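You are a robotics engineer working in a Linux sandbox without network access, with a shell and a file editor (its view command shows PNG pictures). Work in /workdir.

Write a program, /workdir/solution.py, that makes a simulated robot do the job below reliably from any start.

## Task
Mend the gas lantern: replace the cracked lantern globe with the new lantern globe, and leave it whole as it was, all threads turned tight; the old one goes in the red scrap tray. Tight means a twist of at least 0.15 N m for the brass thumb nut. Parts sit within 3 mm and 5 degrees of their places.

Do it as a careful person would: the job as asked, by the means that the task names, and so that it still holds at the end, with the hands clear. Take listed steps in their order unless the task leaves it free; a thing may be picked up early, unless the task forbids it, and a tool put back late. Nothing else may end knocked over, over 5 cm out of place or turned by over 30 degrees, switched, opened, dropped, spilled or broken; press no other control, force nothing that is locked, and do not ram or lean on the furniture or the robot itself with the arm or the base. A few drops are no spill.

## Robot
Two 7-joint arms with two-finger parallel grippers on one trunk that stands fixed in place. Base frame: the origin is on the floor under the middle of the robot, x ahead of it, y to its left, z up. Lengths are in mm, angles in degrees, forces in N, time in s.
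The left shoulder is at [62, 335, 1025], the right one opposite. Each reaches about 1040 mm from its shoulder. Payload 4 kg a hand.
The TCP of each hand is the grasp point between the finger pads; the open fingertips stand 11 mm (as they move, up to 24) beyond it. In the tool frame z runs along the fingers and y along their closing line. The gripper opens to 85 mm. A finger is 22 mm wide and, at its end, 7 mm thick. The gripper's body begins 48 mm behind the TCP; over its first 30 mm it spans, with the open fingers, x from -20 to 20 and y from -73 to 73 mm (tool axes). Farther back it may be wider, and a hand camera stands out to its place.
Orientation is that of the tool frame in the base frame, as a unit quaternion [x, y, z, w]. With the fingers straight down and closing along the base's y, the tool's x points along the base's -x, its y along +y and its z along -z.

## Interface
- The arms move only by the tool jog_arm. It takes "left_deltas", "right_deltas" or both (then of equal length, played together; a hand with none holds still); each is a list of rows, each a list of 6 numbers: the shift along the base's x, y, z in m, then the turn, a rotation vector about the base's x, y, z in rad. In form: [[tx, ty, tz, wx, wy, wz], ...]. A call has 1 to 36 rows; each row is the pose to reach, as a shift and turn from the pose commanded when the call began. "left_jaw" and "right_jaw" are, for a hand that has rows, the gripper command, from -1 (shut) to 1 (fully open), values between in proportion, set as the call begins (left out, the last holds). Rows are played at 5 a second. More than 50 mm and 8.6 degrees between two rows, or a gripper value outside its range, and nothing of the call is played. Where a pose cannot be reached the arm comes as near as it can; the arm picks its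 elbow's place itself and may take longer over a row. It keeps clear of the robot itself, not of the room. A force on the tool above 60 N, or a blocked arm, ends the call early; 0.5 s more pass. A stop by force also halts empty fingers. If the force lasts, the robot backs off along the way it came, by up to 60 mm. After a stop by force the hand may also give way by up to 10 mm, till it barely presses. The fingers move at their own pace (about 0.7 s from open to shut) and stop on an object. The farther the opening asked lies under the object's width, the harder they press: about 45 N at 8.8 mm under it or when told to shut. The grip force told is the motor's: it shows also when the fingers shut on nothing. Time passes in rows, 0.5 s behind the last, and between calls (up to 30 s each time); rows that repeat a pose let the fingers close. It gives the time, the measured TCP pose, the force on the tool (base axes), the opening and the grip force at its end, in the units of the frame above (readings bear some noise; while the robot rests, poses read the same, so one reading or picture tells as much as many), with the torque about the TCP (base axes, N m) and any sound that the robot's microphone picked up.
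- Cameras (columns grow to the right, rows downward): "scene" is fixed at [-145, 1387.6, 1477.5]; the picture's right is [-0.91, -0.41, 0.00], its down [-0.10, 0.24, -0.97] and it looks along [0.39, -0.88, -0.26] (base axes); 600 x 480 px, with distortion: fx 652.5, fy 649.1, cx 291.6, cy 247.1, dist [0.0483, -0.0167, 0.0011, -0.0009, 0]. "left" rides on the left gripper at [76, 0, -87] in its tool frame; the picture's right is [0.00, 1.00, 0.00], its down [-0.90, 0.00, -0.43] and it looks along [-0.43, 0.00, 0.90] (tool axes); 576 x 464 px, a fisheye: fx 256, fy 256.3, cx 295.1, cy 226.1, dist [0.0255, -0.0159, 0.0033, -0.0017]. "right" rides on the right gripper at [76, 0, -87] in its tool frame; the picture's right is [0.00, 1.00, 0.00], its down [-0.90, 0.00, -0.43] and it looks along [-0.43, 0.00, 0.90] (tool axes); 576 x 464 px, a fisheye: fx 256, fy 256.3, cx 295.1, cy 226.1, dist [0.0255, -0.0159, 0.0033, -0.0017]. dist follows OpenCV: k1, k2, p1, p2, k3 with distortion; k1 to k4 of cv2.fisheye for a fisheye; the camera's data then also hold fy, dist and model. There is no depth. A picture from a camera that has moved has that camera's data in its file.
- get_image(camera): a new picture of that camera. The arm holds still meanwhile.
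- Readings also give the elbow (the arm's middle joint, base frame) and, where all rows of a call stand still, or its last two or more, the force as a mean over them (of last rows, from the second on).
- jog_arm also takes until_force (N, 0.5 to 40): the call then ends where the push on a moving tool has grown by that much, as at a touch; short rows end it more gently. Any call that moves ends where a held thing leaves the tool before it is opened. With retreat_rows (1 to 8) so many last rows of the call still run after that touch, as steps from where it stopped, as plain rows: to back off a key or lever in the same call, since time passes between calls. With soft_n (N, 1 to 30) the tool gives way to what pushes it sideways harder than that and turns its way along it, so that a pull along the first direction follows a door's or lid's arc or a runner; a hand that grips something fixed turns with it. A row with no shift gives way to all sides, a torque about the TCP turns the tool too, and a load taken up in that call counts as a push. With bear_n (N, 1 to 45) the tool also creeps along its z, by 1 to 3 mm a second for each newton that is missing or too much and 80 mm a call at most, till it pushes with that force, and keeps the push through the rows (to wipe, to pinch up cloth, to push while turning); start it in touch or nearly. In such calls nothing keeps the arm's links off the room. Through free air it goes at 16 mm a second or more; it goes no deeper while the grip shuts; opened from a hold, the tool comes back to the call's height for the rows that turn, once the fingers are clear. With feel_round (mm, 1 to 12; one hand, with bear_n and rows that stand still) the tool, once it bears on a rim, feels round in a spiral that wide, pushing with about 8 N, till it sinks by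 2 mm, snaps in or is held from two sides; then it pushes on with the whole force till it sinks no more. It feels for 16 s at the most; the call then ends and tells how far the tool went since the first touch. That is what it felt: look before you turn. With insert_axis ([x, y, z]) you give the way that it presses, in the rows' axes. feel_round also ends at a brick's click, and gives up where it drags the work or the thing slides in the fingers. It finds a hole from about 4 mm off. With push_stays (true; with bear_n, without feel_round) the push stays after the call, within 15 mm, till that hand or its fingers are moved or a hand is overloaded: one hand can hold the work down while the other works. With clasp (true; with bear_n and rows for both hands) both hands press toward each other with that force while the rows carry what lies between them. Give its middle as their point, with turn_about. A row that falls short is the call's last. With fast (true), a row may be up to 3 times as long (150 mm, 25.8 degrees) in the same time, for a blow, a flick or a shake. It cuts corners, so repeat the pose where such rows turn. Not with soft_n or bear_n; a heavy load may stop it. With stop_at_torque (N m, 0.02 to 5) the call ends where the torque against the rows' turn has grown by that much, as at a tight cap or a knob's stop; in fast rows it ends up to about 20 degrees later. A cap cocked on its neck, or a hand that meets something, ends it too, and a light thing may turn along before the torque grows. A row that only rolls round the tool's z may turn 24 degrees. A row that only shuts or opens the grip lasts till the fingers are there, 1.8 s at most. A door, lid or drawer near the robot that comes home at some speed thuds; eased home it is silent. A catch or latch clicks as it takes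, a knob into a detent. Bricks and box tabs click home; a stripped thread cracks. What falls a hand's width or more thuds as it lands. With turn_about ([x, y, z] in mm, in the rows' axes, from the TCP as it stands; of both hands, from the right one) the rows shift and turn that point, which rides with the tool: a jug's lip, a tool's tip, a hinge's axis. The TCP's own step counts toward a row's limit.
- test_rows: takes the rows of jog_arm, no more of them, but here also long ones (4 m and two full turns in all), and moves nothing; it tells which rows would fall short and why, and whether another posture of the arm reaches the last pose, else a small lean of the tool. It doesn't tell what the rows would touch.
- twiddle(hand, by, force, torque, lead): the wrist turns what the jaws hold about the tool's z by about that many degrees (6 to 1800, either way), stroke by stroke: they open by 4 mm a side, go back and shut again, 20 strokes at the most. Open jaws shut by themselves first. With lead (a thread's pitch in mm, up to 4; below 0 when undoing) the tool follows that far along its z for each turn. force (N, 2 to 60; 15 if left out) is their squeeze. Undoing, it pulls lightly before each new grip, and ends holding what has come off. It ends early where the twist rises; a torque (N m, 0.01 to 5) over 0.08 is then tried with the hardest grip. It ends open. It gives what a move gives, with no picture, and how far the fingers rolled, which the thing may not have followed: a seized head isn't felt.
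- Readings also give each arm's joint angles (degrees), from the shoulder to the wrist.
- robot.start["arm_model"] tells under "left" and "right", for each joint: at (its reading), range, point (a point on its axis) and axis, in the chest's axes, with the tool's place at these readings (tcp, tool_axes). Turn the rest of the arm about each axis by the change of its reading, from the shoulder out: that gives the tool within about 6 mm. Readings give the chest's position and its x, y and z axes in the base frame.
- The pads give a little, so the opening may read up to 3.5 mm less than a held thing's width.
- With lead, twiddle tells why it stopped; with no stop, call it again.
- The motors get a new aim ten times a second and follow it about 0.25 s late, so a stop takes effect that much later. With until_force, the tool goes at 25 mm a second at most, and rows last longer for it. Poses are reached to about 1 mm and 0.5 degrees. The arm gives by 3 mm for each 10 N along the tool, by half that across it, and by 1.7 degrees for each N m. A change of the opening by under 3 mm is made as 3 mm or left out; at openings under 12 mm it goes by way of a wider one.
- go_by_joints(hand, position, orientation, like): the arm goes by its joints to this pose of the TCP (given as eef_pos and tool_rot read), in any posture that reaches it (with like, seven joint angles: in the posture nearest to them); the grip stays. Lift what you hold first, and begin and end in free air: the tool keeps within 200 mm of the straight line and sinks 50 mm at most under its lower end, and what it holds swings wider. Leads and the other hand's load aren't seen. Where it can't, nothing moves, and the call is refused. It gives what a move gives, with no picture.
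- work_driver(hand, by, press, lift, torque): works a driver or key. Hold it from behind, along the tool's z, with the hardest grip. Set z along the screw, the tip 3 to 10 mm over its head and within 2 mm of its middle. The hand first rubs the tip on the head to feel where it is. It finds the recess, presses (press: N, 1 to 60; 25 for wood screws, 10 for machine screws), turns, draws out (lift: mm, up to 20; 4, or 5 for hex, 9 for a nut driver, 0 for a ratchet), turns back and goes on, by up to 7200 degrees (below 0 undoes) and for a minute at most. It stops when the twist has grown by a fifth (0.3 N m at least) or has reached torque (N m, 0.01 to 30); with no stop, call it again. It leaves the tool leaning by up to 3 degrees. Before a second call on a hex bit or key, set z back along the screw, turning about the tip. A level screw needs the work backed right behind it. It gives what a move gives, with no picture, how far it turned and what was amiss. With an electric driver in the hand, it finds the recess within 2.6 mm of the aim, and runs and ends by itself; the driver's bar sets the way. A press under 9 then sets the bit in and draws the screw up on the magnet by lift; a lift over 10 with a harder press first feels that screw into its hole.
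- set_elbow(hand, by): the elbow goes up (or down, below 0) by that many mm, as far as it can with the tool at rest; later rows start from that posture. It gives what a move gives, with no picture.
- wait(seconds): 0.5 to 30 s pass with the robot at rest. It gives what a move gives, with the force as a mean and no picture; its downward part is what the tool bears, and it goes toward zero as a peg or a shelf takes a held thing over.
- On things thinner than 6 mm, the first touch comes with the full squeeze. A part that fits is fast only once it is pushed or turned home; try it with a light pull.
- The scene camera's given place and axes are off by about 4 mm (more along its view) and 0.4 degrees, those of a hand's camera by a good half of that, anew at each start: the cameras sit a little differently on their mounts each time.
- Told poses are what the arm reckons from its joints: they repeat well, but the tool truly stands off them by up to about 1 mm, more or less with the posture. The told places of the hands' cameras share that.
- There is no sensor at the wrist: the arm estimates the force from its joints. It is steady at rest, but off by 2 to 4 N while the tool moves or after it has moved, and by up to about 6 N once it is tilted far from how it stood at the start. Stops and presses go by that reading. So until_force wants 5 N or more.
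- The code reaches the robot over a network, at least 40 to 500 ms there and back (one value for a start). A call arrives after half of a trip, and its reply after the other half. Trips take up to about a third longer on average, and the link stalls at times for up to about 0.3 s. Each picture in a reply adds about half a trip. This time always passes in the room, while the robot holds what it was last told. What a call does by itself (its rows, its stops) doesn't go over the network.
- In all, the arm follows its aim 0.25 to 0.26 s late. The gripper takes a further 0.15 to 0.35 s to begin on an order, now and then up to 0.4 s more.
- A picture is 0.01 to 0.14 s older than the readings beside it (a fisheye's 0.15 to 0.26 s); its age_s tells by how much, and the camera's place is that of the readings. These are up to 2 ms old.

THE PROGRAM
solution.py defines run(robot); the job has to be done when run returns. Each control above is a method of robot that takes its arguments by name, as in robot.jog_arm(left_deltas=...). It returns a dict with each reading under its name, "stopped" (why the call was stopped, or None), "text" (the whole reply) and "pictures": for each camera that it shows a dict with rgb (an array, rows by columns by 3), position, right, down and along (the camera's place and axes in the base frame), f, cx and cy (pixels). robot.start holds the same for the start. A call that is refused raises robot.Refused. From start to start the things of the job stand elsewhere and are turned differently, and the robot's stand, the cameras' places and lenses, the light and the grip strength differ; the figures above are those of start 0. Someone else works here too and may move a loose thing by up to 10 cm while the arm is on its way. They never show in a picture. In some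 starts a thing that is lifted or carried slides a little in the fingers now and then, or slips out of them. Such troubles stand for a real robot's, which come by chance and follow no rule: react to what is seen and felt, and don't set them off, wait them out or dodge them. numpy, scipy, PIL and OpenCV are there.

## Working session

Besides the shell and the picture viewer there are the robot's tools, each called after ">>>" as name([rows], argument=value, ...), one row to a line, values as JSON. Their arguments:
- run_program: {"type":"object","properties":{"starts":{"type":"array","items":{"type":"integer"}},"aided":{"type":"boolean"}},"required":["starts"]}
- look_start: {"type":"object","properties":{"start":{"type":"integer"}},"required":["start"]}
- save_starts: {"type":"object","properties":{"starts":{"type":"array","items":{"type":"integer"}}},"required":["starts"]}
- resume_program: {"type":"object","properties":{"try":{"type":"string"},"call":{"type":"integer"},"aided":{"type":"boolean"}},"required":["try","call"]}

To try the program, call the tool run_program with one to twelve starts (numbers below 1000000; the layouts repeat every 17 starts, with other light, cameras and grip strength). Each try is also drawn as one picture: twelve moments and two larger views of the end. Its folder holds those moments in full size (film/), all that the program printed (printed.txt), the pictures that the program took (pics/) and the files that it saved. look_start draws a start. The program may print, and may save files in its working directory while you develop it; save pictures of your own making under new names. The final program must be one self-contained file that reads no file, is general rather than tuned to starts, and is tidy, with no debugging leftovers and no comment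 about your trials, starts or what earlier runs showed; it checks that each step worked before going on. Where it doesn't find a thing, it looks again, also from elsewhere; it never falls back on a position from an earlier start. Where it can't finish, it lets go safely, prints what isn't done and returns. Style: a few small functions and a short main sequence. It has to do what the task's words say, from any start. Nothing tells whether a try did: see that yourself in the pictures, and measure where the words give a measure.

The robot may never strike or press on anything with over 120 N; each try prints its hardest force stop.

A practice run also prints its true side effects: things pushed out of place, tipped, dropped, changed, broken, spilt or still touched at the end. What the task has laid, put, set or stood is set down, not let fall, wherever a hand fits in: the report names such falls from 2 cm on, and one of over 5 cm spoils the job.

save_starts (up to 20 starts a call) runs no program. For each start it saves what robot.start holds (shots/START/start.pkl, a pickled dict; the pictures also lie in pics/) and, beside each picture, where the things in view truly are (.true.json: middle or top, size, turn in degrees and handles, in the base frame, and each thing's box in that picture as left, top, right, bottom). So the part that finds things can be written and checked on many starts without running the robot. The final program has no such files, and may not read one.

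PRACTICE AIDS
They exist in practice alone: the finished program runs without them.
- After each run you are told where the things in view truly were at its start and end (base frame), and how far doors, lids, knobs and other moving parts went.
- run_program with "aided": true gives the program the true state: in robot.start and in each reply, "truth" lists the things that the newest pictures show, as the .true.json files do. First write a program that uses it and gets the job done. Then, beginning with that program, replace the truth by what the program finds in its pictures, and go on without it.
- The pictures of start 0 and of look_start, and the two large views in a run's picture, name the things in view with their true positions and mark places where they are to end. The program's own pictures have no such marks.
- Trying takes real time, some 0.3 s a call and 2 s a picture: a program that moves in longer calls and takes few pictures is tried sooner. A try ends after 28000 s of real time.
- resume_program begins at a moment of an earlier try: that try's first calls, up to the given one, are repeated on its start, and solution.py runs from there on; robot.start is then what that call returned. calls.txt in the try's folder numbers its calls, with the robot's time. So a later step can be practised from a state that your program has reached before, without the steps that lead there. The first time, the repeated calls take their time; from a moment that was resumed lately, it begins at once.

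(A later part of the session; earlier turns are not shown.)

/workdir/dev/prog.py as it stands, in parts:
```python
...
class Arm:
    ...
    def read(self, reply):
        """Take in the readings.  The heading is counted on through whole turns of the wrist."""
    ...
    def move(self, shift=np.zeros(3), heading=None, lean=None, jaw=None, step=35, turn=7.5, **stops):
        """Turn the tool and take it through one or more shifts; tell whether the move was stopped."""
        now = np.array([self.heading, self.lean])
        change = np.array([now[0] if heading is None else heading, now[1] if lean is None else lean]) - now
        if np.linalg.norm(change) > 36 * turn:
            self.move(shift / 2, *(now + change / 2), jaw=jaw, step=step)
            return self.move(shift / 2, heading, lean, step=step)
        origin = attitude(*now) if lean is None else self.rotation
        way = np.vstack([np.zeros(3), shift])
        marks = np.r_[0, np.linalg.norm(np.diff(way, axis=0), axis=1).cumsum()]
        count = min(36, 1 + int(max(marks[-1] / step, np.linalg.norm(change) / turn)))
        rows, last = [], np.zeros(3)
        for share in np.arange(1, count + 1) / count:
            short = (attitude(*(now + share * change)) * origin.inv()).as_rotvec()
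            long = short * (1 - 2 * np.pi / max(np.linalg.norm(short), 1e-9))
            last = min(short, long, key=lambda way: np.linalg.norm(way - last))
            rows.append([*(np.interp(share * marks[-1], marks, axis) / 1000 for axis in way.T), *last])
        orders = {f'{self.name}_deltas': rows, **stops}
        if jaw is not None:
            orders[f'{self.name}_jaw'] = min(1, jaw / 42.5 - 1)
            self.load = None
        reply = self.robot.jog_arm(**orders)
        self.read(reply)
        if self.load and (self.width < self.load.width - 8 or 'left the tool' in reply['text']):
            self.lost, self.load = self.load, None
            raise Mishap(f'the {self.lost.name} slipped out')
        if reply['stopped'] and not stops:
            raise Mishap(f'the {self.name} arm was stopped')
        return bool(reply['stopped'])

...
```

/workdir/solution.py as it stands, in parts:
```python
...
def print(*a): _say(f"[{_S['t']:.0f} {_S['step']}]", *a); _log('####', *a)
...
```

```bash
cd /workdir; for s in $(seq 106 117); do echo -n "$s: "; grep "'torque'" runs/041_start$s/log.txt | tail -1 | sed 's/.*STOP//'; done
for s in 107 109; do echo "=== $s"; n=$(grep -n "####.*Mishap" runs/041_start$s/log.txt | head -1 | cut -d: -f1); sed -n "$((n-16)),$((n+16))p" runs/041_start$s/log.txt | cut -c1-190; done
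```

```text
106:  fingers rolled: 1.0 | strokes: 2 | stopped: the twist at the wrist rose to the torque asked for
107:  fingers rolled: 1.0 | strokes: 2 | stopped: the twist at the wrist rose to the torque asked for
108:  fingers rolled: 0.0 | strokes: 2 | stopped: the twist at the wrist rose to the torque asked for
109:  fingers rolled: 0.0 | strokes: 2 | stopped: the twist at the wrist rose to the torque asked for
110:  fingers rolled: 0.0 | strokes: 2 | stopped: the twist at the wrist rose to the torque asked for
111:  fingers rolled: 1.0 | strokes: 2 | stopped: the twist at the wrist rose to the torque asked for
112:  fingers rolled: 1.0 | strokes: 2 | stopped: the twist at the wrist rose to the torque asked for
113:  fingers rolled: 1.0 | strokes: 2 | stopped: the twist at the wrist rose to the torque asked for
114:  fingers rolled: 1.0 | strokes: 2 | stopped: the twist at the wrist rose to the torque asked for
115:  fingers rolled: 2.0 | strokes: 2 | stopped: the twist at the wrist rose to the torque asked for
116:  fingers rolled: 1.0 | strokes: 2 | stopped: the twist at the wrist rose to the torque asked for
117:  fingers rolled: 2.0 | strokes: 2 | stopped: the twist at the wrist rose to the torque asked for
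=== 107
  pic 43 call 211
    top 0 [552.4 -50.1 858.6] 0.97 
    top 1 [552.5 -50.2 858.6] 0.98 
    top 2 [552.3 -50.  858.6] 0.65 
    top tip [552.3 -50.1 858.6] 1.07 
c212 387.6 r [ 478.4 -198.5 1126.2] h18 l-0 w 85.2 F [ 0.4  0.4 -0.1] j [31 18 20 71 -6 92  6]   
  pic 44 call 213
    sight hood (130, 150, 0) [ 551.8 -176.4  858.6] 1.07 
c214 391.9 r [ 553.  -175.5 1127.2] h-96 l0 w 49.2 F [-0.2 -1.3 -0.8] j [ 38  32  44  54 -22 101 -98]   
c215 393.9 r [ 551.2 -176.8  934.9] h-95 l0 w 49.2 F [-0.3 -0.9  0.1] j [ 42  38  42  83 -26  70 -92]   
  pic 45 call 216
    sight hood (12, 12, 0) [ 539.9 -168.9  858.6] 1.16 
c217 394.8 r [ 540.5 -168.7  936.5] h-95 l0 w 49.2 F [ 0.5 -1.6 -0.9] j [ 44  36  42  85 -25  69 -93]   
c218 398.1 r [ 540.2 -169.1  903.8] h-95 l0 w 49.2 F [-0.7 -0.7  1.4] j [ 43  38  41  87 -27  64 -92] {'until_force': 6} STOP 
c219 399.2 r [ 539.9 -169.   903.7] h-95 l0 w 49.2 F [-0.3 -0.7  1.2] j [ 43  38  41  87 -27  64 -92] {'until_force': 6} STOP 
c220 400.8 r [ 541.  -168.3  906.5] h-95 l-0 w 0.0 F [ 0.5 -1.5  4.4] j [ 43  38  41  87 -27  64 -92]   
#### Mishap: the fingers missed the hood.
c221 402.9 r [ 539.3 -169.  1124. ] h-96 l0 w 0.0 F [ 0.9  0.  -0.3] j [  40   30   43   57  -20   99 -100]   
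c222 406.9 r [ 486.9  -87.8 1127.5] h30 l0 w 85.2 F [ 0.4 -0.6  0.8] j [38 25 15 60 -6 95  6]   
  pic 46 call 223
    top 0 [552.  -49.9 858.6] 0.91 
    top 1 [552.2 -51.5 858.6] 0.92 
    top 2 [552.  -49.9 858.6] 0.49 
    top tip [552.  -49.9 858.6] 0.95 
c224 408.5 r [ 478.9 -200.2 1125.8] h18 l-0 w 85.2 F [ 0.6  0.4 -0.3] j [31 18 21 72 -7 92  7]   
  pic 47 call 225
    sight hood (130, 150, 0) [ 533.4 -153.4  858.6] 1.17 
c226 412.8 r [ 533.8 -153.7 1126.6] h-94 l0 w 49.2 F [-1.7 -1.9  0. ] j [  41   30   43   57  -20  100 -100]   
c227 414.6 r [ 533.6 -153.6  935.5] h-94 l0 w 49.2 F [-0.1 -0.3  0.2] j [ 45  36  41  85 -24  69 -94]   
  pic 48 call 228
    sight hood (12, 12, 0) [ 531.6 -151.7  858.6] 1.15 
c229 415.5 r [ 532.  -150.9  935.6] h-94 l0 w 49.2 F [-0.1 -0.1  0.1] j [ 45  36  41  85 -24  69 -94]   
c230 418.9 r [ 531.  -151.9  895.6] h-94 l0 w 49.2 F [-0.8 -1.2  1.1] j [ 44  38  40  89 -26  63 -92] {'until_force': 6}  
=== 109
c190 348.2 r [ 535.2 -130.1 1127. ] h23 l-0 w 85.2 F [ 0.8 -1.7  1.5] j [25 29  6 53 -3 98  2]   
  pic 38 call 191
    top 0 [603.9 -98.8 859.3] 1.19 
    top 1 [604.2 -99.  859.3] 0.84 
    top 2 [604.  -98.9 859.3] 0.58 
    top tip [604.  -98.9 859.3] 1.07 
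c192 350.8 r [ 528.6 -398.2 1127.3] h-8 l0 w 85.2 F [ 1.2 -0.3  0.8] j [ 1 22 16 64 -6 94  5]   
  pic 39 call 193
    sight new globe (130, 150, 0) [ 604.8 -407.9  859.3] 0.97 
c194 353.4 r [ 605.  -407.3 1127.1] h24 l30 w 77.2 F [ 0.2 -0.7  1.8] j [-14  16   7  81 -25  64  51]   
c195 355.1 r [ 604.9 -408.1  947.2] h24 l30 w 77.2 F [-1.9 -1.5  3.1] j [-17  25   2 103 -38  36  71]   
  pic 40 call 196
    sight new globe (12, 12, 0) [ 611.3 -399.1  859.3] 1.16 
c197 356.0 r [ 611.7 -399.4  947.5] h23 l30 w 77.2 F [ 0.3 -1.9  2.7] j [-16  25   3 102 -37  36  69]   
c198 359.3 r [ 611.4 -398.6  907. ] h23 l30 w 77.2 F [ 1.7 -1.4  3.3] j [-18  29  -1 105 -41  29  74] {'until_force': 6}  
c199 360.9 r [ 611.2 -398.5  907.4] h23 l30 w 0.0 F [ 1.6 -1.4  1.7] j [-18  29  -1 105 -41  29  74]   
#### Mishap: the fingers missed the new globe.
c200 363.0 r [ 610.9 -398.6 1127.6] h23 l30 w 0.0 F [ 0.8 -2.6  1.9] j [-12  16   8  80 -25  63  50]   
c201 365.7 r [ 535.  -129.3 1127.5] h24 l-0 w 85.2 F [-0.9  0.4  2.5] j [25 29  6 53 -3 98  3]   
  pic 41 call 202
    top 0 [603.7 -99.5 859.3] 1.16 
    top 1 [603.9 -99.4 859.3] 0.84 
    top 2 [603.8 -99.6 859.3] 0.57 
    top tip [603.8 -99.6 859.3] 1.10 
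c203 368.8 r [ 529.6 -397.4 1127.2] h-8 l0 w 85.2 F [ 0.7 -2.2  1.2] j [ 1 22 16 64 -6 94  6]   
  pic 42 call 204
    sight new globe (130, 150, 0) [ 655.3 -328.7  859.3] 0.97 
c205 371.6 r [ 578.6 -330.8 1128. ] h0 l0 w 85.2 F [ 2.2 -1.4  1.1] j [ 6 30 13 52 -6 99  5]   
  pic 43 call 206
    sight new globe (8, 8, 0) [ 654.8 -329.2  859.3] 1.00 
c207 374.8 r [ 654.5 -328.  1126.2] h57 l30 w 78.4 F [ 1.3 -2.1  1.5] j [-16  30  -3  59 -27  81  72]   
c208 376.8 r [ 655.3 -329.7  947.4] h57 l30 w 78.4 F [ 0.9 -2.8  2.3] j [-18  37  -6  81 -30  55  86]   
  pic 44 call 209
```

```bash
cd /workdir; for s in 106 108; do echo "=== $s"; n=$(grep -n "####.*\(MISS\|SLIDE\)" runs/041_start$s/log.txt | head -1 | cut -d: -f1); sed -n "$((n-14)),$((n+18))p" runs/041_start$s/log.txt | cut -c1-190; done; grep -n -B6 -A3 "pic 31 " runs/041_start106/log.txt | cut -c1-170;  grep -n -B3 -A4 "pic 45 " runs/041_start108/log.txt | cut -c1-170
```

```text
=== 106
  pic 49 call 227
    sight hood (3, 3, 0) [ 504.3 -173.3  859.6] 1.23 
    gauge hood [-0.1 -1.5  0. ] True
c228 426.1 r [ 504.  -171.5  919.3] h-108 l-0 w 27.6 F [-0.5 -0.1 -1.8] j [  43   32   36   94  -21   61 -109] {'until_force': 6}  
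c229 427.2 r [ 503.4 -171.5  934.3] h-108 l-0 w 27.6 F [-0.8  0.8 -1.6] j [  44   30   37   93  -20   63 -110]   
c230 429.6 r [ 504.3  -48.6 1127.3] h-108 l-0 w 27.6 F [-0.6 -0.9 -0.9] j [  49   33   38   51  -20  101 -128]   
c231 430.4 r [ 504.3  -48.8 1116.3] h-108 l-0 w 27.6 F [-0.5  0.3 -0.4] j [  50   32   38   54  -20   99 -128]   
  pic 50 call 232
    sight hood (3, 3, 0) [ 504.6  -50.2 1079.3] 1.21 
    gauge hood [ 0.4  0.4 -0.1] True
c233 431.7 r [ 504.5  -48.8 1117.5] h-108 l-0 w 27.6 F [ 0.   0.9 -0.9] j [  50   32   38   53  -20   99 -128]   
c234 435.3 r [ 504.4  -49.2 1083.5] h-108 l-0 w 27.6 F [0.2 0.4 0.6] j [  51   32   38   61  -19   92 -127] {'until_force': 6} STOP 
c235 436.5 r [ 504.4  -49.3 1083.5] h-108 l-0 w 27.6 F [-0.3 -0.2  0.3] j [  51   32   38   61  -19   92 -127] {'until_force': 6} STOP 
    lower hood [  0.   0. 174.] 13.1 signed 13.1
#### MISS 13.1
c236 437.4 r [ 503.9  -48.6 1116.3] h-108 l0 w 27.6 F [-1.2  0.1 -1.4] j [  50   33   38   53  -19   99 -128]   
  pic 51 call 237
    sight hood (3, 3, 0) [ 504.   -50.4 1080.7] 1.21 
    gauge hood [-0.2 -0.2  1.3] True
c238 438.6 r [ 503.9  -48.7 1117.5] h-108 l0 w 27.6 F [-0.9  0.6 -1.3] j [  50   32   38   53  -19   99 -128]   
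c239 442.9 r [ 504.8  -48.4 1070.2] h-108 l0 w 27.6 F [ 0.4 -1.   1. ] j [  51   32   37   62  -19   91 -127] {'until_force': 6} STOP 
c240 444.2 r [ 504.8  -48.4 1070.2] h-108 l0 w 27.6 F [ 0.3 -0.8  0.8] j [  51   32   37   62  -19   91 -127] {'until_force': 6} STOP 
    lower hood [  0.   0. 174.] 1.2 signed 1.2
c241 445.6 r [ 504.8  -48.4 1070.2] h-108 l0 w 48.8 F [ 0.1 -0.8  0.2] j [  51   32   37   62  -19   91 -127]   
c242 446.6 r [ 504.6  -48.2 1128. ] h-108 l-0 w 48.8 F [ 0.4 -1.1 -0.3] j [  49   33   37   51  -19  101 -128]   
c243 451.0 r [ 441.1  -91.7 1127. ] h33 l0 w 85.2 F [ 0.1  0.2 -0.1] j [37 19  7 69 -2 92  3]   
  pic 52 call 244
    top 0 [504.8 -50.9 859.4] 0.61 
    top 1 [504.8 -51.1 859.4] 0.53 
    top 2 [504.8 -50.8 859.4] 1.07 
    top tip [504.8 -50.8 859.4] 0.93 
    sight hood (5, 5, 0) [ 504.7  -50.9 1033.4] 1.06 
== screw_on_nut 
=== 108
    sight new globe (12, 12, 0) [ 556.9 -410.2  859.9] 1.21 
c204 444.7 r [ 557.  -409.4  948.4] h39 l30 w 77.3 F [1.3 0.2 0.9] j [ -1  26  34 106 -54  55 104]   
c205 448.4 r [ 556.9 -410.4  907.3] h39 l30 w 77.3 F [1.2 0.1 2.1] j [ -4  29  31 109 -60  51 110] {'until_force': 6}  
c206 450.4 r [ 557.  -410.3  907.8] h39 l30 w 56.8 F [1.2 0.  2.1] j [ -4  29  31 109 -60  51 110]   
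  pic 44 call 207
    sight new globe (3, 3, 0) [ 556.7 -410.3  859.3] 1.22 
    gauge new globe [-0.3 -0.1  0. ] True
c208 453.6 r [ 556.4 -410.6  929.3] h39 l30 w 56.8 F [ 0.8 -0.4  0. ] j [ -3  27  32 107 -56  53 107] {'until_force': 6}  
c209 454.7 r [ 556.2 -410.6  930.4] h39 l30 w 56.8 F [ 1.3 -0.9 -0.7] j [ -3  27  32 107 -56  53 106]   
c210 458.6 r [ 556.2  -98.2 1139.6] h39 l30 w 55.9 F [0.3 0.6 0.7] j [ 46  12  34  85 -22  58  32]   
c211 459.8 r [ 554.7  -98.1 1129.7] h39 l30 w 55.9 F [0.3 0.5 2.2] j [ 46  12  34  86 -22  57  32]   
  pic 45 call 212
    sight new globe (3, 3, 0) [ 551.8 -100.2 1077. ] 0.74 
    gauge new globe [-2.7 -2.1 -4.2] True
#### SLIDE [-2.7 -2.1 -4.2]
c213 462.1 r [ 558.3  -96.  1132.7] h39 l30 w 55.9 F [ 1.3 -0.4  0.6] j [ 46  13  34  85 -22  58  32]   
c214 470.1 r [ 558.1  -96.  1027.3] h39 l30 w 55.9 F [ 0.  -0.5  1.9] j [ 41  17  28 100 -31  40  42] {'until_force': 6} STOP 
c215 471.6 r [ 557.7  -96.1 1027.3] h39 l30 w 55.9 F [ 0.  -2.1  2.3] j [ 41  17  28 100 -30  40  42] {'until_force': 6} STOP 
    lower new globe [  0.   0. 112.] 2.7 signed 2.7
c216 473.4 r [ 557.2  -95.5 1027.4] h39 l30 w 78.0 F [ 0.7 -0.1  2.8] j [ 41  17  28 100 -30  40  42]   
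c217 474.9 r [ 557.7  -95.7 1127.5] h39 l30 w 78.0 F [2.2 1.2 1.3] j [ 44  13  30  86 -22  56  31]   
c218 476.9 r [ 486.9 -130.9 1128.7] h26 l0 w 85.1 F [0.6 0.8 0.1] j [ 46  23  36  65 -13  95  12]   
  pic 46 call 219
    top 0 [554.6 -98.3 859.9] 0.98 
    top 1 [554.8 -98.3 859.9] 1.14 
    top 2 [554.5 -98.3 859.9] 0.63 
    top tip [554.5 -98.3 859.9] 1.10 
    sight new globe (5, 5, 0) [555.2 -98.3 971.9] 1.17 
== seat hood
c220 478.8 r [ 485.8 -130.6 1127.4] h26 l0 w 85.1 F [ 1.1 -0.5  1.3] j [ 46  23  36  65 -14  95  12]   
  pic 47 call 221
    top 0 [555.  -98.6 859.9] 0.98 
    top 1 [555.2 -98.6 859.9] 1.11 
224-c155 306.6 r [ 503.9  -48.9 1110.8] h-108 l0 w 49.1 F [ 0.1  0.1 -0.3] j [  52   34   44   54  -22   99 -126]   
225-  pic 30 call 156
226-    sight hood (12, 12, 0) [ 505.3  -50.5 1033.4] 1.00 
227-c157 307.7 r [ 504.9  -49.8 1110.9] h-108 l0 w 49.1 F [ 0.1  0.5 -0.2] j [  52   34   44   54  -22   99 -126]   
228-c158 311.1 r [ 504.2  -48.6 1070.1] h-108 l0 w 49.1 F [-0.6  1.4  0. ] j [  55   34   45   62  -23   92 -124] {'until_force': 6}  
229-c159 312.5 r [ 504.6  -48.8 1069.6] h-108 l0 w 27.6 F [-0.3  0.7 -0.2] j [  55   34   45   62  -23   92 -124]   
230:  pic 31 call 160
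231-    sight hood (3, 3, 0) [ 504.8  -49.6 1033.1] 0.75 
232-    gauge hood [ 0.2 -0.5  0. ] True
233-c161 315.0 r [ 504.6  -48.8 1092.2] h-108 l0 w 27.6 F [-0.4  0.4 -1. ] j [  54   34   45   58  -23   96 -125] {'until_force': 6}  
302-c209 454.7 r [ 556.2 -410.6  930.4] h39 l30 w 56.8 F [ 1.3 -0.9 -0.7] j [ -3  27  32 107 -56  53 106]   
303-c210 458.6 r [ 556.2  -98.2 1139.6] h39 l30 w 55.9 F [0.3 0.6 0.7] j [ 46  12  34  85 -22  58  32]   
304-c211 459.8 r [ 554.7  -98.1 1129.7] h39 l30 w 55.9 F [0.3 0.5 2.2] j [ 46  12  34  86 -22  57  32]   
305:  pic 45 call 212
306-    sight new globe (3, 3, 0) [ 551.8 -100.2 1077. ] 0.74 
307-    gauge new globe [-2.7 -2.1 -4.2] True
308-#### SLIDE [-2.7 -2.1 -4.2]
309-c213 462.1 r [ 558.3  -96.  1132.7] h39 l30 w 55.9 F [ 1.3 -0.4  0.6] j [ 46  13  34  85 -22  58  32]   
```

```bash
cd /workdir; python - <<'E'
s=open('dev/prog.py').read()
old="last = min(short, long, key=lambda way: np.linalg.norm(way - last))"
new="last = min(short, long, key=lambda vector: np.linalg.norm(vector - last))"
assert old in s
s=s.replace(old,new)
open('dev/prog.py','w').write(s)
import ast,re
t=ast.parse(s)
names=[]
for n in ast.walk(t):
    if isinstance(n,(ast.FunctionDef,ast.ClassDef)): names.append(n.name)
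for n in t.body:
    if isinstance(n,ast.Assign):
        for x in ast.walk(n.targets[0]):
            if isinstance(x,ast.Name): names.append(x.id)
print('used once only:',[n for n in names if len(re.findall(r'\b'+n+r'\b',s))<2])
print('longest functions:',sorted([(n.end_lineno-n.lineno+1,n.name) for n in ast.walk(t) if isinstance(n,ast.FunctionDef)])[-6:])
print('max line',max(map(len,s.split('\n'))))
E
grep -n "open(\|truth\|pickle\|print(\|imwrite\|start [0-9]" dev/prog.py
cp dev/prog.py solution.py; cp dev/prog.py dev/prog_042.py; md5sum solution.py
```

```text
used once only: []
longest functions: [(17, 'seat'), (18, 'roll_hood'), (18, 'run'), (19, 'calibrate'), (19, 'stand_up_nut'), (29, 'move')]
max line 116
106:def footprint(heading, lean):
324:                print(f'Mishap: {mishap}.')
515:        shadows = np.array([footprint(easiest + turn, part.lean) for turn in turns]) + up(self.lantern[2])
813:            print('Not done:', '; '.join(name for name, *_ in steps[number:]))
816:        print('Not done: take the hands clear')
2ba709cc5bf6e3fa76cf08376be4a1f8  solution.py
```

>>> run_program(starts=[2001,2002,2003,2004,2005,2006,2007,2008,2009,2010,2011,2012])

```text
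start 2001: the program ran to its end; ended at 816 s after 400 calls; force stops 0; side effects: none; picture: runs/042_start2001/film.png
truly, at the start (base frame, mm): new lantern globe middle [508.0, -160.0, 894.0], turned -101.0 degrees; lantern hood middle [505.0, -50.0, 1046.0], turned -90.0 degrees; brass thumb nut middle [505.0, -50.0, 1066.0], turned -90.0 degrees; cracked lantern globe middle [505.0, -50.0, 1006.0], turned -90.0 degrees; red scrap tray top [593.0, 121.0, 864.0], turned -85.0 degrees; purple gas lantern middle [505.0, -50.0, 964.0], turned -90.0 degrees; red scrap tray middle [593.0, 121.0, 872.0], turned -85.0 degrees
truly, at the end (base frame, mm): new lantern globe middle [510.0, -48.0, 1006.0], turned -100.0 degrees; lantern hood middle [511.0, -48.0, 1046.0], turned -88.0 degrees; brass thumb nut middle [510.0, -48.0, 1066.0], turned 98.0 degrees; cracked lantern globe middle [587.0, 119.0, 898.0], turned -88.0 degrees; red scrap tray top [593.0, 121.0, 864.0], turned -85.0 degrees; purple gas lantern middle [510.0, -48.0, 964.0], turned -89.0 degrees; lantern leaflet middle [694.0, -180.0, 993.0], turned -90.0 degrees
truly, parts that move: roti press handle turns from 0 (shut) to 80 (open) degrees: -0 at the start, -0 to -0 on the way, -0 at the end; pressure lamp air pump slides from 0 (shut) to 35 (open) mm: -0 at the start, -0 to -0 on the way, -0 at the end; pressure lamp spark button slides from 0 (shut) to 4 (open) mm: -0 at the start, -0 to -0 on the way, -0 at the end; coconut press plate slides from 0 (shut) to 122 (open) mm: 0 at the start, 0 to 0 on the way, 0 at the end; pressure lamp fuel valve turns from 0 (shut) to 120 (open) degrees: 0 at the start, 0 to 0 on the way, 0 at the end
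Mishap: the new globe is no longer where it was.
Mishap: the nut is stuck.

start 2002: the program ran to its end; ended at 709 s after 355 calls; force stops 0; side effects: none; picture: runs/042_start2002/film.png
truly, at the start (base frame, mm): new lantern globe middle [497.0, -207.0, 894.0], turned -3.0 degrees; lantern hood middle [505.0, -50.0, 1046.0], turned -90.0 degrees; brass thumb nut middle [505.0, -50.0, 1066.0], turned -90.0 degrees; cracked lantern globe middle [505.0, -50.0, 1006.0], turned -90.0 degrees; red scrap tray top [600.0, 125.0, 864.0], turned -91.0 degrees; purple gas lantern middle [505.0, -50.0, 964.0], turned -90.0 degrees; red scrap tray middle [600.0, 125.0, 872.0], turned -91.0 degrees; lantern leaflet middle [694.0, -180.0, 993.0], turned -90.0 degrees
truly, at the end (base frame, mm): new lantern globe middle [504.0, -49.0, 1006.0], turned -26.0 degrees; lantern hood middle [504.0, -50.0, 1046.0], turned -86.0 degrees; brass thumb nut middle [504.0, -50.0, 1066.0], turned 96.0 degrees; cracked lantern globe middle [595.0, 121.0, 898.0], turned -90.0 degrees; red scrap tray top [600.0, 125.0, 864.0], turned -91.0 degrees; purple gas lantern middle [504.0, -50.0, 964.0], turned -90.0 degrees; lantern leaflet middle [694.0, -180.0, 993.0], turned -90.0 degrees
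truly, parts that move: roti press handle turns from 0 (shut) to 80 (open) degrees: -0 at the start, -0 to -0 on the way, -0 at the end; pressure lamp air pump slides from 0 (shut) to 35 (open) mm: -0 at the start, -0 to -0 on the way, -0 at the end; pressure lamp spark button slides from 0 (shut) to 4 (open) mm: -0 at the start, -0 to -0 on the way, -0 at the end; coconut press plate slides from 0 (shut) to 122 (open) mm: 0 at the start, 0 to 0 on the way, 0 at the end; pressure lamp fuel valve turns from 0 (shut) to 120 (open) degrees: 0 at the start, 0 to 0 on the way, 0 at the end
Mishap: the new globe slipped out.

start 2003: the program ran to its end; ended at 864 s after 393 calls; force stops 0; side effects: none; picture: runs/042_start2003/film.png
truly, at the start (base frame, mm): new lantern globe middle [526.0, -131.0, 894.0], turned -166.0 degrees; lantern hood middle [505.0, 0.0, 1046.0], turned -90.0 degrees; brass thumb nut middle [505.0, 0.0, 1066.0], turned -90.0 degrees; cracked lantern globe middle [505.0, 0.0, 1006.0], turned -90.0 degrees; red scrap tray top [603.0, 183.0, 864.0], turned -82.0 degrees; purple gas lantern middle [505.0, 0.0, 964.0], turned -90.0 degrees; red scrap tray middle [603.0, 183.0, 872.0], turned -82.0 degrees; lantern leaflet middle [692.0, -134.0, 993.0], turned -90.0 degrees
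truly, at the end (base frame, mm): new lantern globe middle [503.0, 0.0, 1006.0], turned -166.0 degrees; lantern hood middle [505.0, 0.0, 1046.0], turned -96.0 degrees; brass thumb nut middle [504.0, 0.0, 1066.0], turned 115.0 degrees; cracked lantern globe middle [594.0, 176.0, 898.0], turned -88.0 degrees; red scrap tray top [603.0, 183.0, 864.0], turned -82.0 degrees; purple gas lantern middle [504.0, 0.0, 964.0], turned -90.0 degrees; lantern leaflet middle [692.0, -134.0, 993.0], turned -90.0 degrees
truly, parts that move: roti press handle turns from 0 (shut) to 80 (open) degrees: -0 at the start, -0 to -0 on the way, -0 at the end; pressure lamp air pump slides from 0 (shut) to 35 (open) mm: -0 at the start, -0 to -0 on the way, -0 at the end; pressure lamp spark button slides from 0 (shut) to 4 (open) mm: -0 at the start, -0 to -0 on the way, -0 at the end; pressure lamp fuel valve turns from 0 (shut) to 120 (open) degrees: 0 at the start, 0 to 0 on the way, 0 at the end; coconut press plate slides from 0 (shut) to 122 (open) mm: 0 at the start, 0 to 0 on the way, 0 at the end
Mishap: the new globe is no longer where it was.
Mishap: the nut slipped out.

start 2004: the program ran to its end; ended at 1114 s after 565 calls; force stops 0; side effects: none; picture: runs/042_start2004/film.png
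truly, at the start (base frame, mm): new lantern globe middle [543.0, -119.0, 894.0], turned -150.0 degrees; lantern hood middle [555.0, 0.0, 1046.0], turned -90.0 degrees; brass thumb nut middle [555.0, 0.0, 1066.0], turned -90.0 degrees; cracked lantern globe middle [555.0, 0.0, 1006.0], turned -90.0 degrees; red scrap tray top [534.0, 160.0, 864.0], turned -93.0 degrees; red scrap tray middle [534.0, 160.0, 872.0], turned -93.0 degrees; purple gas lantern middle [555.0, 0.0, 964.0], turned -90.0 degrees
truly, at the end (base frame, mm): new lantern globe middle [556.0, 0.0, 1006.0], turned -150.0 degrees; lantern hood middle [555.0, 0.0, 1046.0], turned -83.0 degrees; brass thumb nut middle [555.0, 0.0, 1066.0], turned 117.0 degrees; cracked lantern globe middle [531.0, 153.0, 898.0], turned -82.0 degrees; red scrap tray top [534.0, 160.0, 864.0], turned -93.0 degrees; purple gas lantern middle [555.0, 0.0, 964.0], turned -90.0 degrees; lantern leaflet middle [739.0, -134.0, 993.0], turned -92.0 degrees; red scrap tray middle [534.0, 160.0, 872.0], turned -93.0 degrees
truly, parts that move: roti press handle turns from 0 (shut) to 80 (open) degrees: -0 at the start, -0 to -0 on the way, -0 at the end; pressure lamp air pump slides from 0 (shut) to 35 (open) mm: -0 at the start, -0 to -0 on the way, -0 at the end; pressure lamp spark button slides from 0 (shut) to 4 (open) mm: -0 at the start, -0 to -0 on the way, -0 at the end; pressure lamp fuel valve turns from 0 (shut) to 120 (open) degrees: 0 at the start, 0 to 0 on the way, 0 at the end
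Mishap: the nut is stuck.
Mishap: the nut is stuck.
Mishap: the nut is stuck.
Mishap: the nut is stuck.
Mishap: the cracked globe slipped out.

start 2005: the program ran to its end; ended at 769 s after 369 calls; force stops 0; side effects: none; picture: runs/042_start2005/film.png
truly, at the start (base frame, mm): new lantern globe middle [476.0, -181.0, 894.0], turned 26.0 degrees; lantern hood middle [505.0, -50.0, 1046.0], turned -90.0 degrees; brass thumb nut middle [505.0, -50.0, 1066.0], turned -90.0 degrees; cracked lantern globe middle [505.0, -50.0, 1006.0], turned -90.0 degrees; red scrap tray top [558.0, 159.0, 864.0], turned -112.0 degrees; purple gas lantern middle [505.0, -50.0, 964.0], turned -90.0 degrees; red scrap tray middle [558.0, 159.0, 872.0], turned -112.0 degrees; lantern leaflet middle [694.0, -180.0, 993.0], turned -90.0 degrees
truly, at the end (base frame, mm): new lantern globe middle [506.0, -49.0, 1006.0], turned 26.0 degrees; lantern hood middle [505.0, -49.0, 1046.0], turned -84.0 degrees; brass thumb nut middle [505.0, -49.0, 1066.0], turned 67.0 degrees; cracked lantern globe middle [553.0, 155.0, 898.0], turned -90.0 degrees; red scrap tray top [558.0, 159.0, 864.0], turned -112.0 degrees; purple gas lantern middle [505.0, -49.0, 964.0], turned -90.0 degrees; lantern leaflet middle [694.0, -180.0, 993.0], turned -90.0 degrees
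truly, parts that move: roti press handle turns from 0 (shut) to 80 (open) degrees: -0 at the start, -0 to -0 on the way, -0 at the end; pressure lamp air pump slides from 0 (shut) to 35 (open) mm: -0 at the start, -0 to -0 on the way, -0 at the end; pressure lamp spark button slides from 0 (shut) to 4 (open) mm: -0 at the start, -0 to -0 on the way, -0 at the end; coconut press plate slides from 0 (shut) to 122 (open) mm: 0 at the start, 0 to 0 on the way, 0 at the end; pressure lamp fuel valve turns from 0 (shut) to 120 (open) degrees: 0 at the start, 0 to 0 on the way, 0 at the end
Mishap: the hood is no longer where it was.
Mishap: the hood slipped out.

start 2006: the program ran to its end; ended at 545 s after 303 calls; force stops 0; side effects: gl globe is still touched; picture: runs/042_start2006/film.png
truly, at the start (base frame, mm): new lantern globe middle [477.0, -134.0, 894.0], turned -145.0 degrees; lantern hood middle [505.0, 0.0, 1046.0], turned -90.0 degrees; brass thumb nut middle [505.0, 0.0, 1066.0], turned -90.0 degrees; cracked lantern globe middle [505.0, 0.0, 1006.0], turned -90.0 degrees; red scrap tray top [596.0, 181.0, 864.0], turned -101.0 degrees; purple gas lantern middle [505.0, 0.0, 964.0], turned -90.0 degrees; red scrap tray middle [596.0, 181.0, 872.0], turned -101.0 degrees; lantern leaflet middle [694.0, -130.0, 993.0], turned -90.0 degrees
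truly, at the end (base frame, mm): new lantern globe middle [495.0, -289.0, 895.0], turned 130.0 degrees; lantern hood middle [504.0, -105.0, 872.0], turned -93.0 degrees; brass thumb nut middle [510.0, -176.0, 868.0], turned 116.0 degrees; cracked lantern globe middle [589.0, 177.0, 898.0], turned -90.0 degrees; red scrap tray top [596.0, 181.0, 864.0], turned -101.0 degrees; lantern leaflet middle [697.0, -130.0, 993.0], turned -89.0 degrees; purple gas lantern middle [504.0, -1.0, 965.0], turned -91.0 degrees; pressure lamp middle [467.0, -601.0, 1051.0], turned 0.0 degrees; pressure lamp air pump middle [555.0, -595.0, 1024.0], slid to -0.0 (shut 0.0, open 35.0); pressure lamp spark button middle [386.0, -616.0, 944.0], slid to -0.0 (shut 0.0, open 4.0); roti press handle middle [840.0, -90.0, 1017.0], turned to -0.0 degrees (shut 0.0, open 80.0)
truly, parts that move: roti press handle turns from 0 (shut) to 80 (open) degrees: -0 at the start, -0 to -0 on the way, -0 at the end; pressure lamp air pump slides from 0 (shut) to 35 (open) mm: -0 at the start, -0 to -0 on the way, -0 at the end; pressure lamp spark button slides from 0 (shut) to 4 (open) mm: -0 at the start, -0 to -0 on the way, -0 at the end; pressure lamp fuel valve turns from 0 (shut) to 120 (open) degrees: 0 at the start, 0 to 0 on the way, 0 at the end; coconut press plate slides from 0 (shut) to 122 (open) mm: 0 at the start, 0 to 0 on the way, 0 at the end; coconut press screw wheel turns from 0 (shut) to 360 (open) degrees: 0 at the start, 0 to 0 on the way, 0 at the end
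Mishap: the new globe slipped out.
Mishap: the new globe sits askew in the fingers.
Mishap: the new globe found no room to stand.
Mishap: the new globe found no room to stand.
Mishap: the new globe found no room to stand.
Mishap: the new globe found no room to stand.
Not done: fit the new globe; put the hood back; screw the nut tight
Mishap: the new globe found no room to stand.
Mishap: the new globe found no room to stand.
Mishap: the new globe found no room to stand.
Mishap: the new globe found no room to stand.
Mishap: the new globe found no room to stand.
Mishap: the new globe found no room to stand.
Not done: take the hands clear

start 2007: the program ran to its end; ended at 791 s after 375 calls; force stops 0; side effects: none; picture: runs/042_start2007/film.png
truly, at the start (base frame, mm): new lantern globe middle [532.0, -86.0, 894.0], turned 141.0 degrees; lantern hood middle [505.0, 50.0, 1046.0], turned -90.0 degrees; brass thumb nut middle [505.0, 50.0, 1066.0], turned -90.0 degrees; cracked lantern globe middle [505.0, 50.0, 1006.0], turned -90.0 degrees; red scrap tray top [532.0, 266.0, 864.0], turned -55.0 degrees; purple gas lantern middle [505.0, 50.0, 964.0], turned -90.0 degrees; red scrap tray middle [532.0, 266.0, 872.0], turned -55.0 degrees; lantern leaflet middle [694.0, -80.0, 993.0], turned -90.0 degrees
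truly, at the end (base frame, mm): new lantern globe middle [506.0, 51.0, 1006.0], turned 138.0 degrees; lantern hood middle [507.0, 50.0, 1046.0], turned -90.0 degrees; brass thumb nut middle [507.0, 51.0, 1066.0], turned 116.0 degrees; cracked lantern globe middle [527.0, 264.0, 898.0], turned -90.0 degrees; red scrap tray top [532.0, 266.0, 864.0], turned -55.0 degrees; purple gas lantern middle [507.0, 51.0, 964.0], turned -90.0 degrees; red scrap tray middle [532.0, 266.0, 872.0], turned -55.0 degrees; lantern leaflet middle [694.0, -80.0, 993.0], turned -90.0 degrees
truly, parts that move: roti press handle turns from 0 (shut) to 80 (open) degrees: -0 at the start, -0 to -0 on the way, -0 at the end; pressure lamp air pump slides from 0 (shut) to 35 (open) mm: -0 at the start, -0 to -0 on the way, -0 at the end; pressure lamp spark button slides from 0 (shut) to 4 (open) mm: -0 at the start, -0 to -0 on the way, -0 at the end; pressure lamp fuel valve turns from 0 (shut) to 120 (open) degrees: 0 at the start, 0 to 0 on the way, 0 at the end; coconut press plate slides from 0 (shut) to 122 (open) mm: 0 at the start, 0 to 0 on the way, 0 at the end
Mishap: the nut slipped out.

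start 2008: the program ran to its end; ended at 418 s after 239 calls; force stops 0; side effects: gl nut is still touched; picture: runs/042_start2008/film.png
truly, at the start (base frame, mm): new lantern globe middle [557.0, -166.0, 894.0], turned -47.0 degrees; lantern hood middle [555.0, 0.0, 1046.0], turned -90.0 degrees; brass thumb nut middle [555.0, 0.0, 1066.0], turned -90.0 degrees; cracked lantern globe middle [555.0, 0.0, 1006.0], turned -90.0 degrees; red scrap tray top [557.0, 232.0, 864.0], turned -77.0 degrees; purple gas lantern middle [555.0, 0.0, 964.0], turned -90.0 degrees; red scrap tray middle [557.0, 232.0, 872.0], turned -77.0 degrees
truly, at the end (base frame, mm): new lantern globe middle [556.0, -309.0, 894.0], turned -47.0 degrees; lantern hood middle [555.0, 0.0, 1046.0], turned -90.0 degrees; brass thumb nut middle [288.0, 359.0, 1269.0], turned 77.0 degrees; cracked lantern globe middle [555.0, 0.0, 1006.0], turned -90.0 degrees; red scrap tray top [557.0, 232.0, 864.0], turned -77.0 degrees; purple gas lantern middle [555.0, 0.0, 964.0], turned -90.0 degrees; lantern leaflet middle [733.0, -137.0, 993.0], turned -89.0 degrees; red scrap tray middle [557.0, 232.0, 872.0], turned -77.0 degrees
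truly, parts that move: roti press handle turns from 0 (shut) to 80 (open) degrees: -0 at the start, -0 to -0 on the way, -0 at the end; pressure lamp air pump slides from 0 (shut) to 35 (open) mm: -0 at the start, -0 to -0 on the way, -0 at the end; pressure lamp spark button slides from 0 (shut) to 4 (open) mm: -0 at the start, -0 to -0 on the way, -0 at the end; pressure lamp fuel valve turns from 0 (shut) to 120 (open) degrees: 0 at the start, 0 to 0 on the way, 0 at the end; coconut press plate slides from 0 (shut) to 122 (open) mm: 0 at the start, 0 to 0 on the way, 0 at the end
Mishap: the nut was not found.
Mishap: the nut was not found.
Mishap: the nut was not found.
Mishap: the nut was not found.
Mishap: the nut was not found.
Mishap: the nut was not found.
Not done: take off the nut; take off the hood; put the cracked globe in the tray; fit the new globe; put the hood back; screw the nut tight

start 2009: the program ran to its end; ended at 754 s after 339 calls; force stops 0; side effects: none; picture: runs/042_start2009/film.png
truly, at the start (base frame, mm): new lantern globe middle [474.0, -146.0, 894.0], turned 155.0 degrees; lantern hood middle [505.0, 0.0, 1046.0], turned -90.0 degrees; brass thumb nut middle [505.0, 0.0, 1066.0], turned -90.0 degrees; cracked lantern globe middle [505.0, 0.0, 1006.0], turned -90.0 degrees; red scrap tray top [566.0, 223.0, 864.0], turned -107.0 degrees; purple gas lantern middle [505.0, 0.0, 964.0], turned -90.0 degrees; red scrap tray middle [566.0, 223.0, 872.0], turned -107.0 degrees; lantern leaflet middle [694.0, -130.0, 993.0], turned -90.0 degrees
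truly, at the end (base frame, mm): new lantern globe middle [505.0, 0.0, 1006.0], turned 155.0 degrees; lantern hood middle [505.0, 1.0, 1046.0], turned -89.0 degrees; brass thumb nut middle [505.0, 1.0, 1066.0], turned 91.0 degrees; cracked lantern globe middle [560.0, 217.0, 898.0], turned -90.0 degrees; red scrap tray top [566.0, 223.0, 864.0], turned -107.0 degrees; purple gas lantern middle [505.0, 1.0, 965.0], turned -90.0 degrees; lantern leaflet middle [694.0, -130.0, 993.0], turned -90.0 degrees; red scrap tray middle [566.0, 223.0, 872.0], turned -107.0 degrees
truly, parts that move: roti press handle turns from 0 (shut) to 80 (open) degrees: -0 at the start, -0 to -0 on the way, -0 at the end; pressure lamp air pump slides from 0 (shut) to 35 (open) mm: -0 at the start, -0 to -0 on the way, -0 at the end; pressure lamp spark button slides from 0 (shut) to 4 (open) mm: -0 at the start, -0 to -0 on the way, -0 at the end; pressure lamp fuel valve turns from 0 (shut) to 120 (open) degrees: 0 at the start, 0 to 0 on the way, 0 at the end; coconut press plate slides from 0 (shut) to 122 (open) mm: 0 at the start, 0 to 0 on the way, 0 at the end; coconut press screw wheel turns from 0 (shut) to 360 (open) degrees: 0 at the start, 0 to 0 on the way, 0 at the end

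start 2010: the program ran to its end; ended at 737 s after 335 calls; force stops 0; side effects: none; picture: runs/042_start2010/film.png
truly, at the start (base frame, mm): new lantern globe middle [501.0, -187.0, 894.0], turned -16.0 degrees; lantern hood middle [505.0, -50.0, 1046.0], turned -90.0 degrees; brass thumb nut middle [505.0, -50.0, 1066.0], turned -90.0 degrees; cracked lantern globe middle [505.0, -50.0, 1006.0], turned -90.0 degrees; red scrap tray top [604.0, 115.0, 864.0], turned -93.0 degrees; purple gas lantern middle [505.0, -50.0, 964.0], turned -90.0 degrees; red scrap tray middle [604.0, 115.0, 872.0], turned -93.0 degrees; lantern leaflet middle [694.0, -180.0, 993.0], turned -90.0 degrees
truly, at the end (base frame, mm): new lantern globe middle [502.0, -51.0, 1006.0], turned -16.0 degrees; lantern hood middle [503.0, -52.0, 1046.0], turned -91.0 degrees; brass thumb nut middle [503.0, -51.0, 1066.0], turned 105.0 degrees; cracked lantern globe middle [598.0, 110.0, 898.0], turned -91.0 degrees; red scrap tray top [604.0, 115.0, 864.0], turned -93.0 degrees; purple gas lantern middle [503.0, -51.0, 964.0], turned -91.0 degrees; lantern leaflet middle [694.0, -180.0, 993.0], turned -90.0 degrees
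truly, parts that move: roti press handle turns from 0 (shut) to 80 (open) degrees: -0 at the start, -0 to -0 on the way, -0 at the end; pressure lamp air pump slides from 0 (shut) to 35 (open) mm: -0 at the start, -0 to -0 on the way, -0 at the end; pressure lamp spark button slides from 0 (shut) to 4 (open) mm: -0 at the start, -0 to -0 on the way, -0 at the end; coconut press plate slides from 0 (shut) to 122 (open) mm: 0 at the start, 0 to 0 on the way, 0 at the end; pressure lamp fuel valve turns from 0 (shut) to 120 (open) degrees: 0 at the start, 0 to 0 on the way, 0 at the end

start 2011: the program ran to its end; ended at 417 s after 237 calls; force stops 0; side effects: gl nut on the floor; picture: runs/042_start2011/film.png
truly, at the start (base frame, mm): new lantern globe middle [554.0, -237.0, 894.0], turned -109.0 degrees; lantern hood middle [555.0, -50.0, 1046.0], turned -90.0 degrees; brass thumb nut middle [555.0, -50.0, 1066.0], turned -90.0 degrees; cracked lantern globe middle [555.0, -50.0, 1006.0], turned -90.0 degrees; red scrap tray top [640.0, 184.0, 864.0], turned -84.0 degrees; purple gas lantern middle [555.0, -50.0, 964.0], turned -90.0 degrees; red scrap tray middle [640.0, 184.0, 872.0], turned -84.0 degrees
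truly, at the end (base frame, mm): new lantern globe middle [554.0, -358.0, 894.0], turned -109.0 degrees; lantern hood middle [556.0, -50.0, 1046.0], turned -90.0 degrees; cracked lantern globe middle [555.0, -50.0, 1006.0], turned -90.0 degrees; red scrap tray top [640.0, 184.0, 864.0], turned -84.0 degrees; purple gas lantern middle [555.0, -50.0, 964.0], turned -90.0 degrees; lantern leaflet middle [744.0, -180.0, 993.0], turned -90.0 degrees
truly, parts that move: roti press handle turns from 0 (shut) to 80 (open) degrees: -0 at the start, -0 to -0 on the way, -0 at the end; pressure lamp air pump slides from 0 (shut) to 35 (open) mm: -0 at the start, -0 to -0 on the way, -0 at the end; pressure lamp spark button slides from 0 (shut) to 4 (open) mm: -0 at the start, -0 to -0 on the way, -0 at the end; coconut press plate slides from 0 (shut) to 122 (open) mm: 0 at the start, 0 to 0 on the way, 0 at the end; pressure lamp fuel valve turns from 0 (shut) to 120 (open) degrees: 0 at the start, 0 to 0 on the way, 0 at the end
Mishap: the nut was not found.
Mishap: the nut was not found.
Mishap: the nut was not found.
Mishap: the nut was not found.
Mishap: the nut was not found.
Mishap: the nut was not found.
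Not done: take off the nut; take off the hood; put the cracked globe in the tray; fit the new globe; put the hood back; screw the nut tight

start 2012: the program ran to its end; ended at 881 s after 499 calls; force stops 0; side effects: none; picture: runs/042_start2012/film.png
truly, at the start (base frame, mm): new lantern globe middle [560.0, -248.0, 894.0], turned -122.0 degrees; lantern hood middle [555.0, -100.0, 1046.0], turned -90.0 degrees; brass thumb nut middle [555.0, -100.0, 1066.0], turned -90.0 degrees; cracked lantern globe middle [555.0, -100.0, 1006.0], turned -90.0 degrees; red scrap tray top [617.0, 120.0, 864.0], turned -127.0 degrees; purple gas lantern middle [555.0, -100.0, 964.0], turned -90.0 degrees; red scrap tray middle [617.0, 120.0, 872.0], turned -127.0 degrees
truly, at the end (base frame, mm): new lantern globe middle [556.0, -101.0, 1006.0], turned -125.0 degrees; lantern hood middle [555.0, -100.0, 1046.0], turned -94.0 degrees; brass thumb nut middle [556.0, -99.0, 1066.0], turned -35.0 degrees; cracked lantern globe middle [613.0, 118.0, 898.0], turned -89.0 degrees; red scrap tray top [617.0, 120.0, 864.0], turned -127.0 degrees; purple gas lantern middle [556.0, -99.0, 964.0], turned -89.0 degrees; lantern leaflet middle [733.0, -234.0, 993.0], turned -88.0 degrees
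truly, parts that move: roti press handle turns from 0 (shut) to 80 (open) degrees: -0 at the start, -0 to -0 on the way, -0 at the end; pressure lamp air pump slides from 0 (shut) to 35 (open) mm: -0 at the start, -0 to -0 on the way, -0 at the end; pressure lamp spark button slides from 0 (shut) to 4 (open) mm: -0 at the start, -0 to -0 on the way, -0 at the end; coconut press plate slides from 0 (shut) to 122 (open) mm: 0 at the start, 0 to 0 on the way, 0 at the end; pressure lamp fuel valve turns from 0 (shut) to 120 (open) degrees: 0 at the start, 0 to 0 on the way, 0 at the end
Mishap: the nut is stuck.
Mishap: the nut is stuck.
Mishap: the nut is stuck.
```

```bash
cd /workdir; ls runs/042_start2008 runs/042_start2008/pics | head -30; sed -n 60,175p runs/042_start2008/calls.txt | cut -c1-200
```

```text
runs/042_start2008:
calls.txt
film
film.png
pics
printed.txt
solution.py

runs/042_start2008/pics:
000_left.json
000_left.png
000_right.json
000_right.png
000_scene.json
000_scene.png
007_right.json
007_right.png
010_right.json
010_right.png
017_right.json
017_right.png
020_right.json
020_right.png
023_right.json
023_right.png
025_right.json
025_right.png
028_right.json
028_right.png
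030_right.json
60 106.4 s jog_arm
61 106.5 s get_image
62 110.0 s jog_arm
63 110.9 s jog_arm
64 111.1 s get_image
65 112.2 s jog_arm
66 113.1 s jog_arm
67 113.3 s get_image
68 115.0 s jog_arm
69 117.0 s jog_arm
70 117.8 s jog_arm
71 118.0 s get_image
72 119.6 s jog_arm
73 120.5 s jog_arm
74 120.7 s get_image
75 121.7 s jog_arm
76 125.4 s jog_arm
77 127.2 s jog_arm
78 128.5 s jog_arm
79 131.7 s jog_arm
80 133.2 s jog_arm
81 139.1 s jog_arm
82 140.3 s jog_arm
83 142.0 s jog_arm
84 144.0 s jog_arm
85 149.8 s jog_arm
86 151.0 s jog_arm
87 156.9 s jog_arm
88 158.2 s jog_arm
89 159.1 s jog_arm
90 160.4 s jog_arm
91 166.2 s jog_arm
92 167.5 s jog_arm
93 173.5 s jog_arm
94 174.8 s jog_arm
95 175.7 s jog_arm
96 176.9 s jog_arm
97 182.7 s jog_arm
98 184.0 s jog_arm
99 189.9 s jog_arm
100 191.2 s jog_arm
101 192.1 s jog_arm
102 193.3 s jog_arm
103 199.1 s jog_arm
104 200.6 s jog_arm
105 206.5 s jog_arm
106 207.8 s jog_arm
107 208.7 s jog_arm
108 209.9 s jog_arm
109 216.0 s jog_arm
110 217.5 s jog_arm
111 223.4 s jog_arm
112 224.7 s jog_arm
113 225.6 s jog_arm
114 226.8 s jog_arm
115 232.8 s jog_arm
116 234.3 s jog_arm
117 240.2 s jog_arm
118 241.5 s jog_arm
119 242.3 s jog_arm
120 243.8 s jog_arm
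121 249.7 s jog_arm
122 251.0 s jog_arm
123 256.9 s jog_arm
124 258.2 s jog_arm
125 259.4 s jog_arm
126 260.4 s jog_arm
127 265.6 s jog_arm
128 265.8 s get_image
129 269.2 s jog_arm
130 269.4 s get_image
131 270.6 s jog_arm
132 270.8 s get_image
133 272.9 s jog_arm
134 273.1 s get_image
135 275.7 s jog_arm
136 275.9 s get_image
137 279.1 s jog_arm
138 279.2 s get_image
139 281.0 s jog_arm
140 281.2 s get_image
141 285.6 s jog_arm
142 285.8 s get_image
143 287.5 s jog_arm
144 287.6 s get_image
145 289.3 s jog_arm
146 290.8 s jog_arm
147 292.8 s jog_arm
148 295.1 s jog_arm
149 298.1 s jog_arm
150 298.3 s get_image
151 300.2 s jog_arm
152 300.4 s get_image
153 301.9 s jog_arm
154 302.1 s get_image
155 304.3 s jog_arm
156 304.5 s get_image
157 307.1 s jog_arm
158 307.2 s get_image
159 310.3 s jog_arm
160 310.5 s get_image
161 314.2 s jog_arm
162 314.4 s get_image
163 316.1 s jog_arm
164 316.3 s get_image
165 317.5 s jog_arm
166 318.4 s jog_arm
167 320.7 s jog_arm
168 320.8 s get_image
169 322.0 s jog_arm
170 322.2 s get_image
171 323.6 s jog_arm
172 323.8 s get_image
173 326.8 s jog_arm
174 327.0 s get_image
175 330.2 s jog_arm
```

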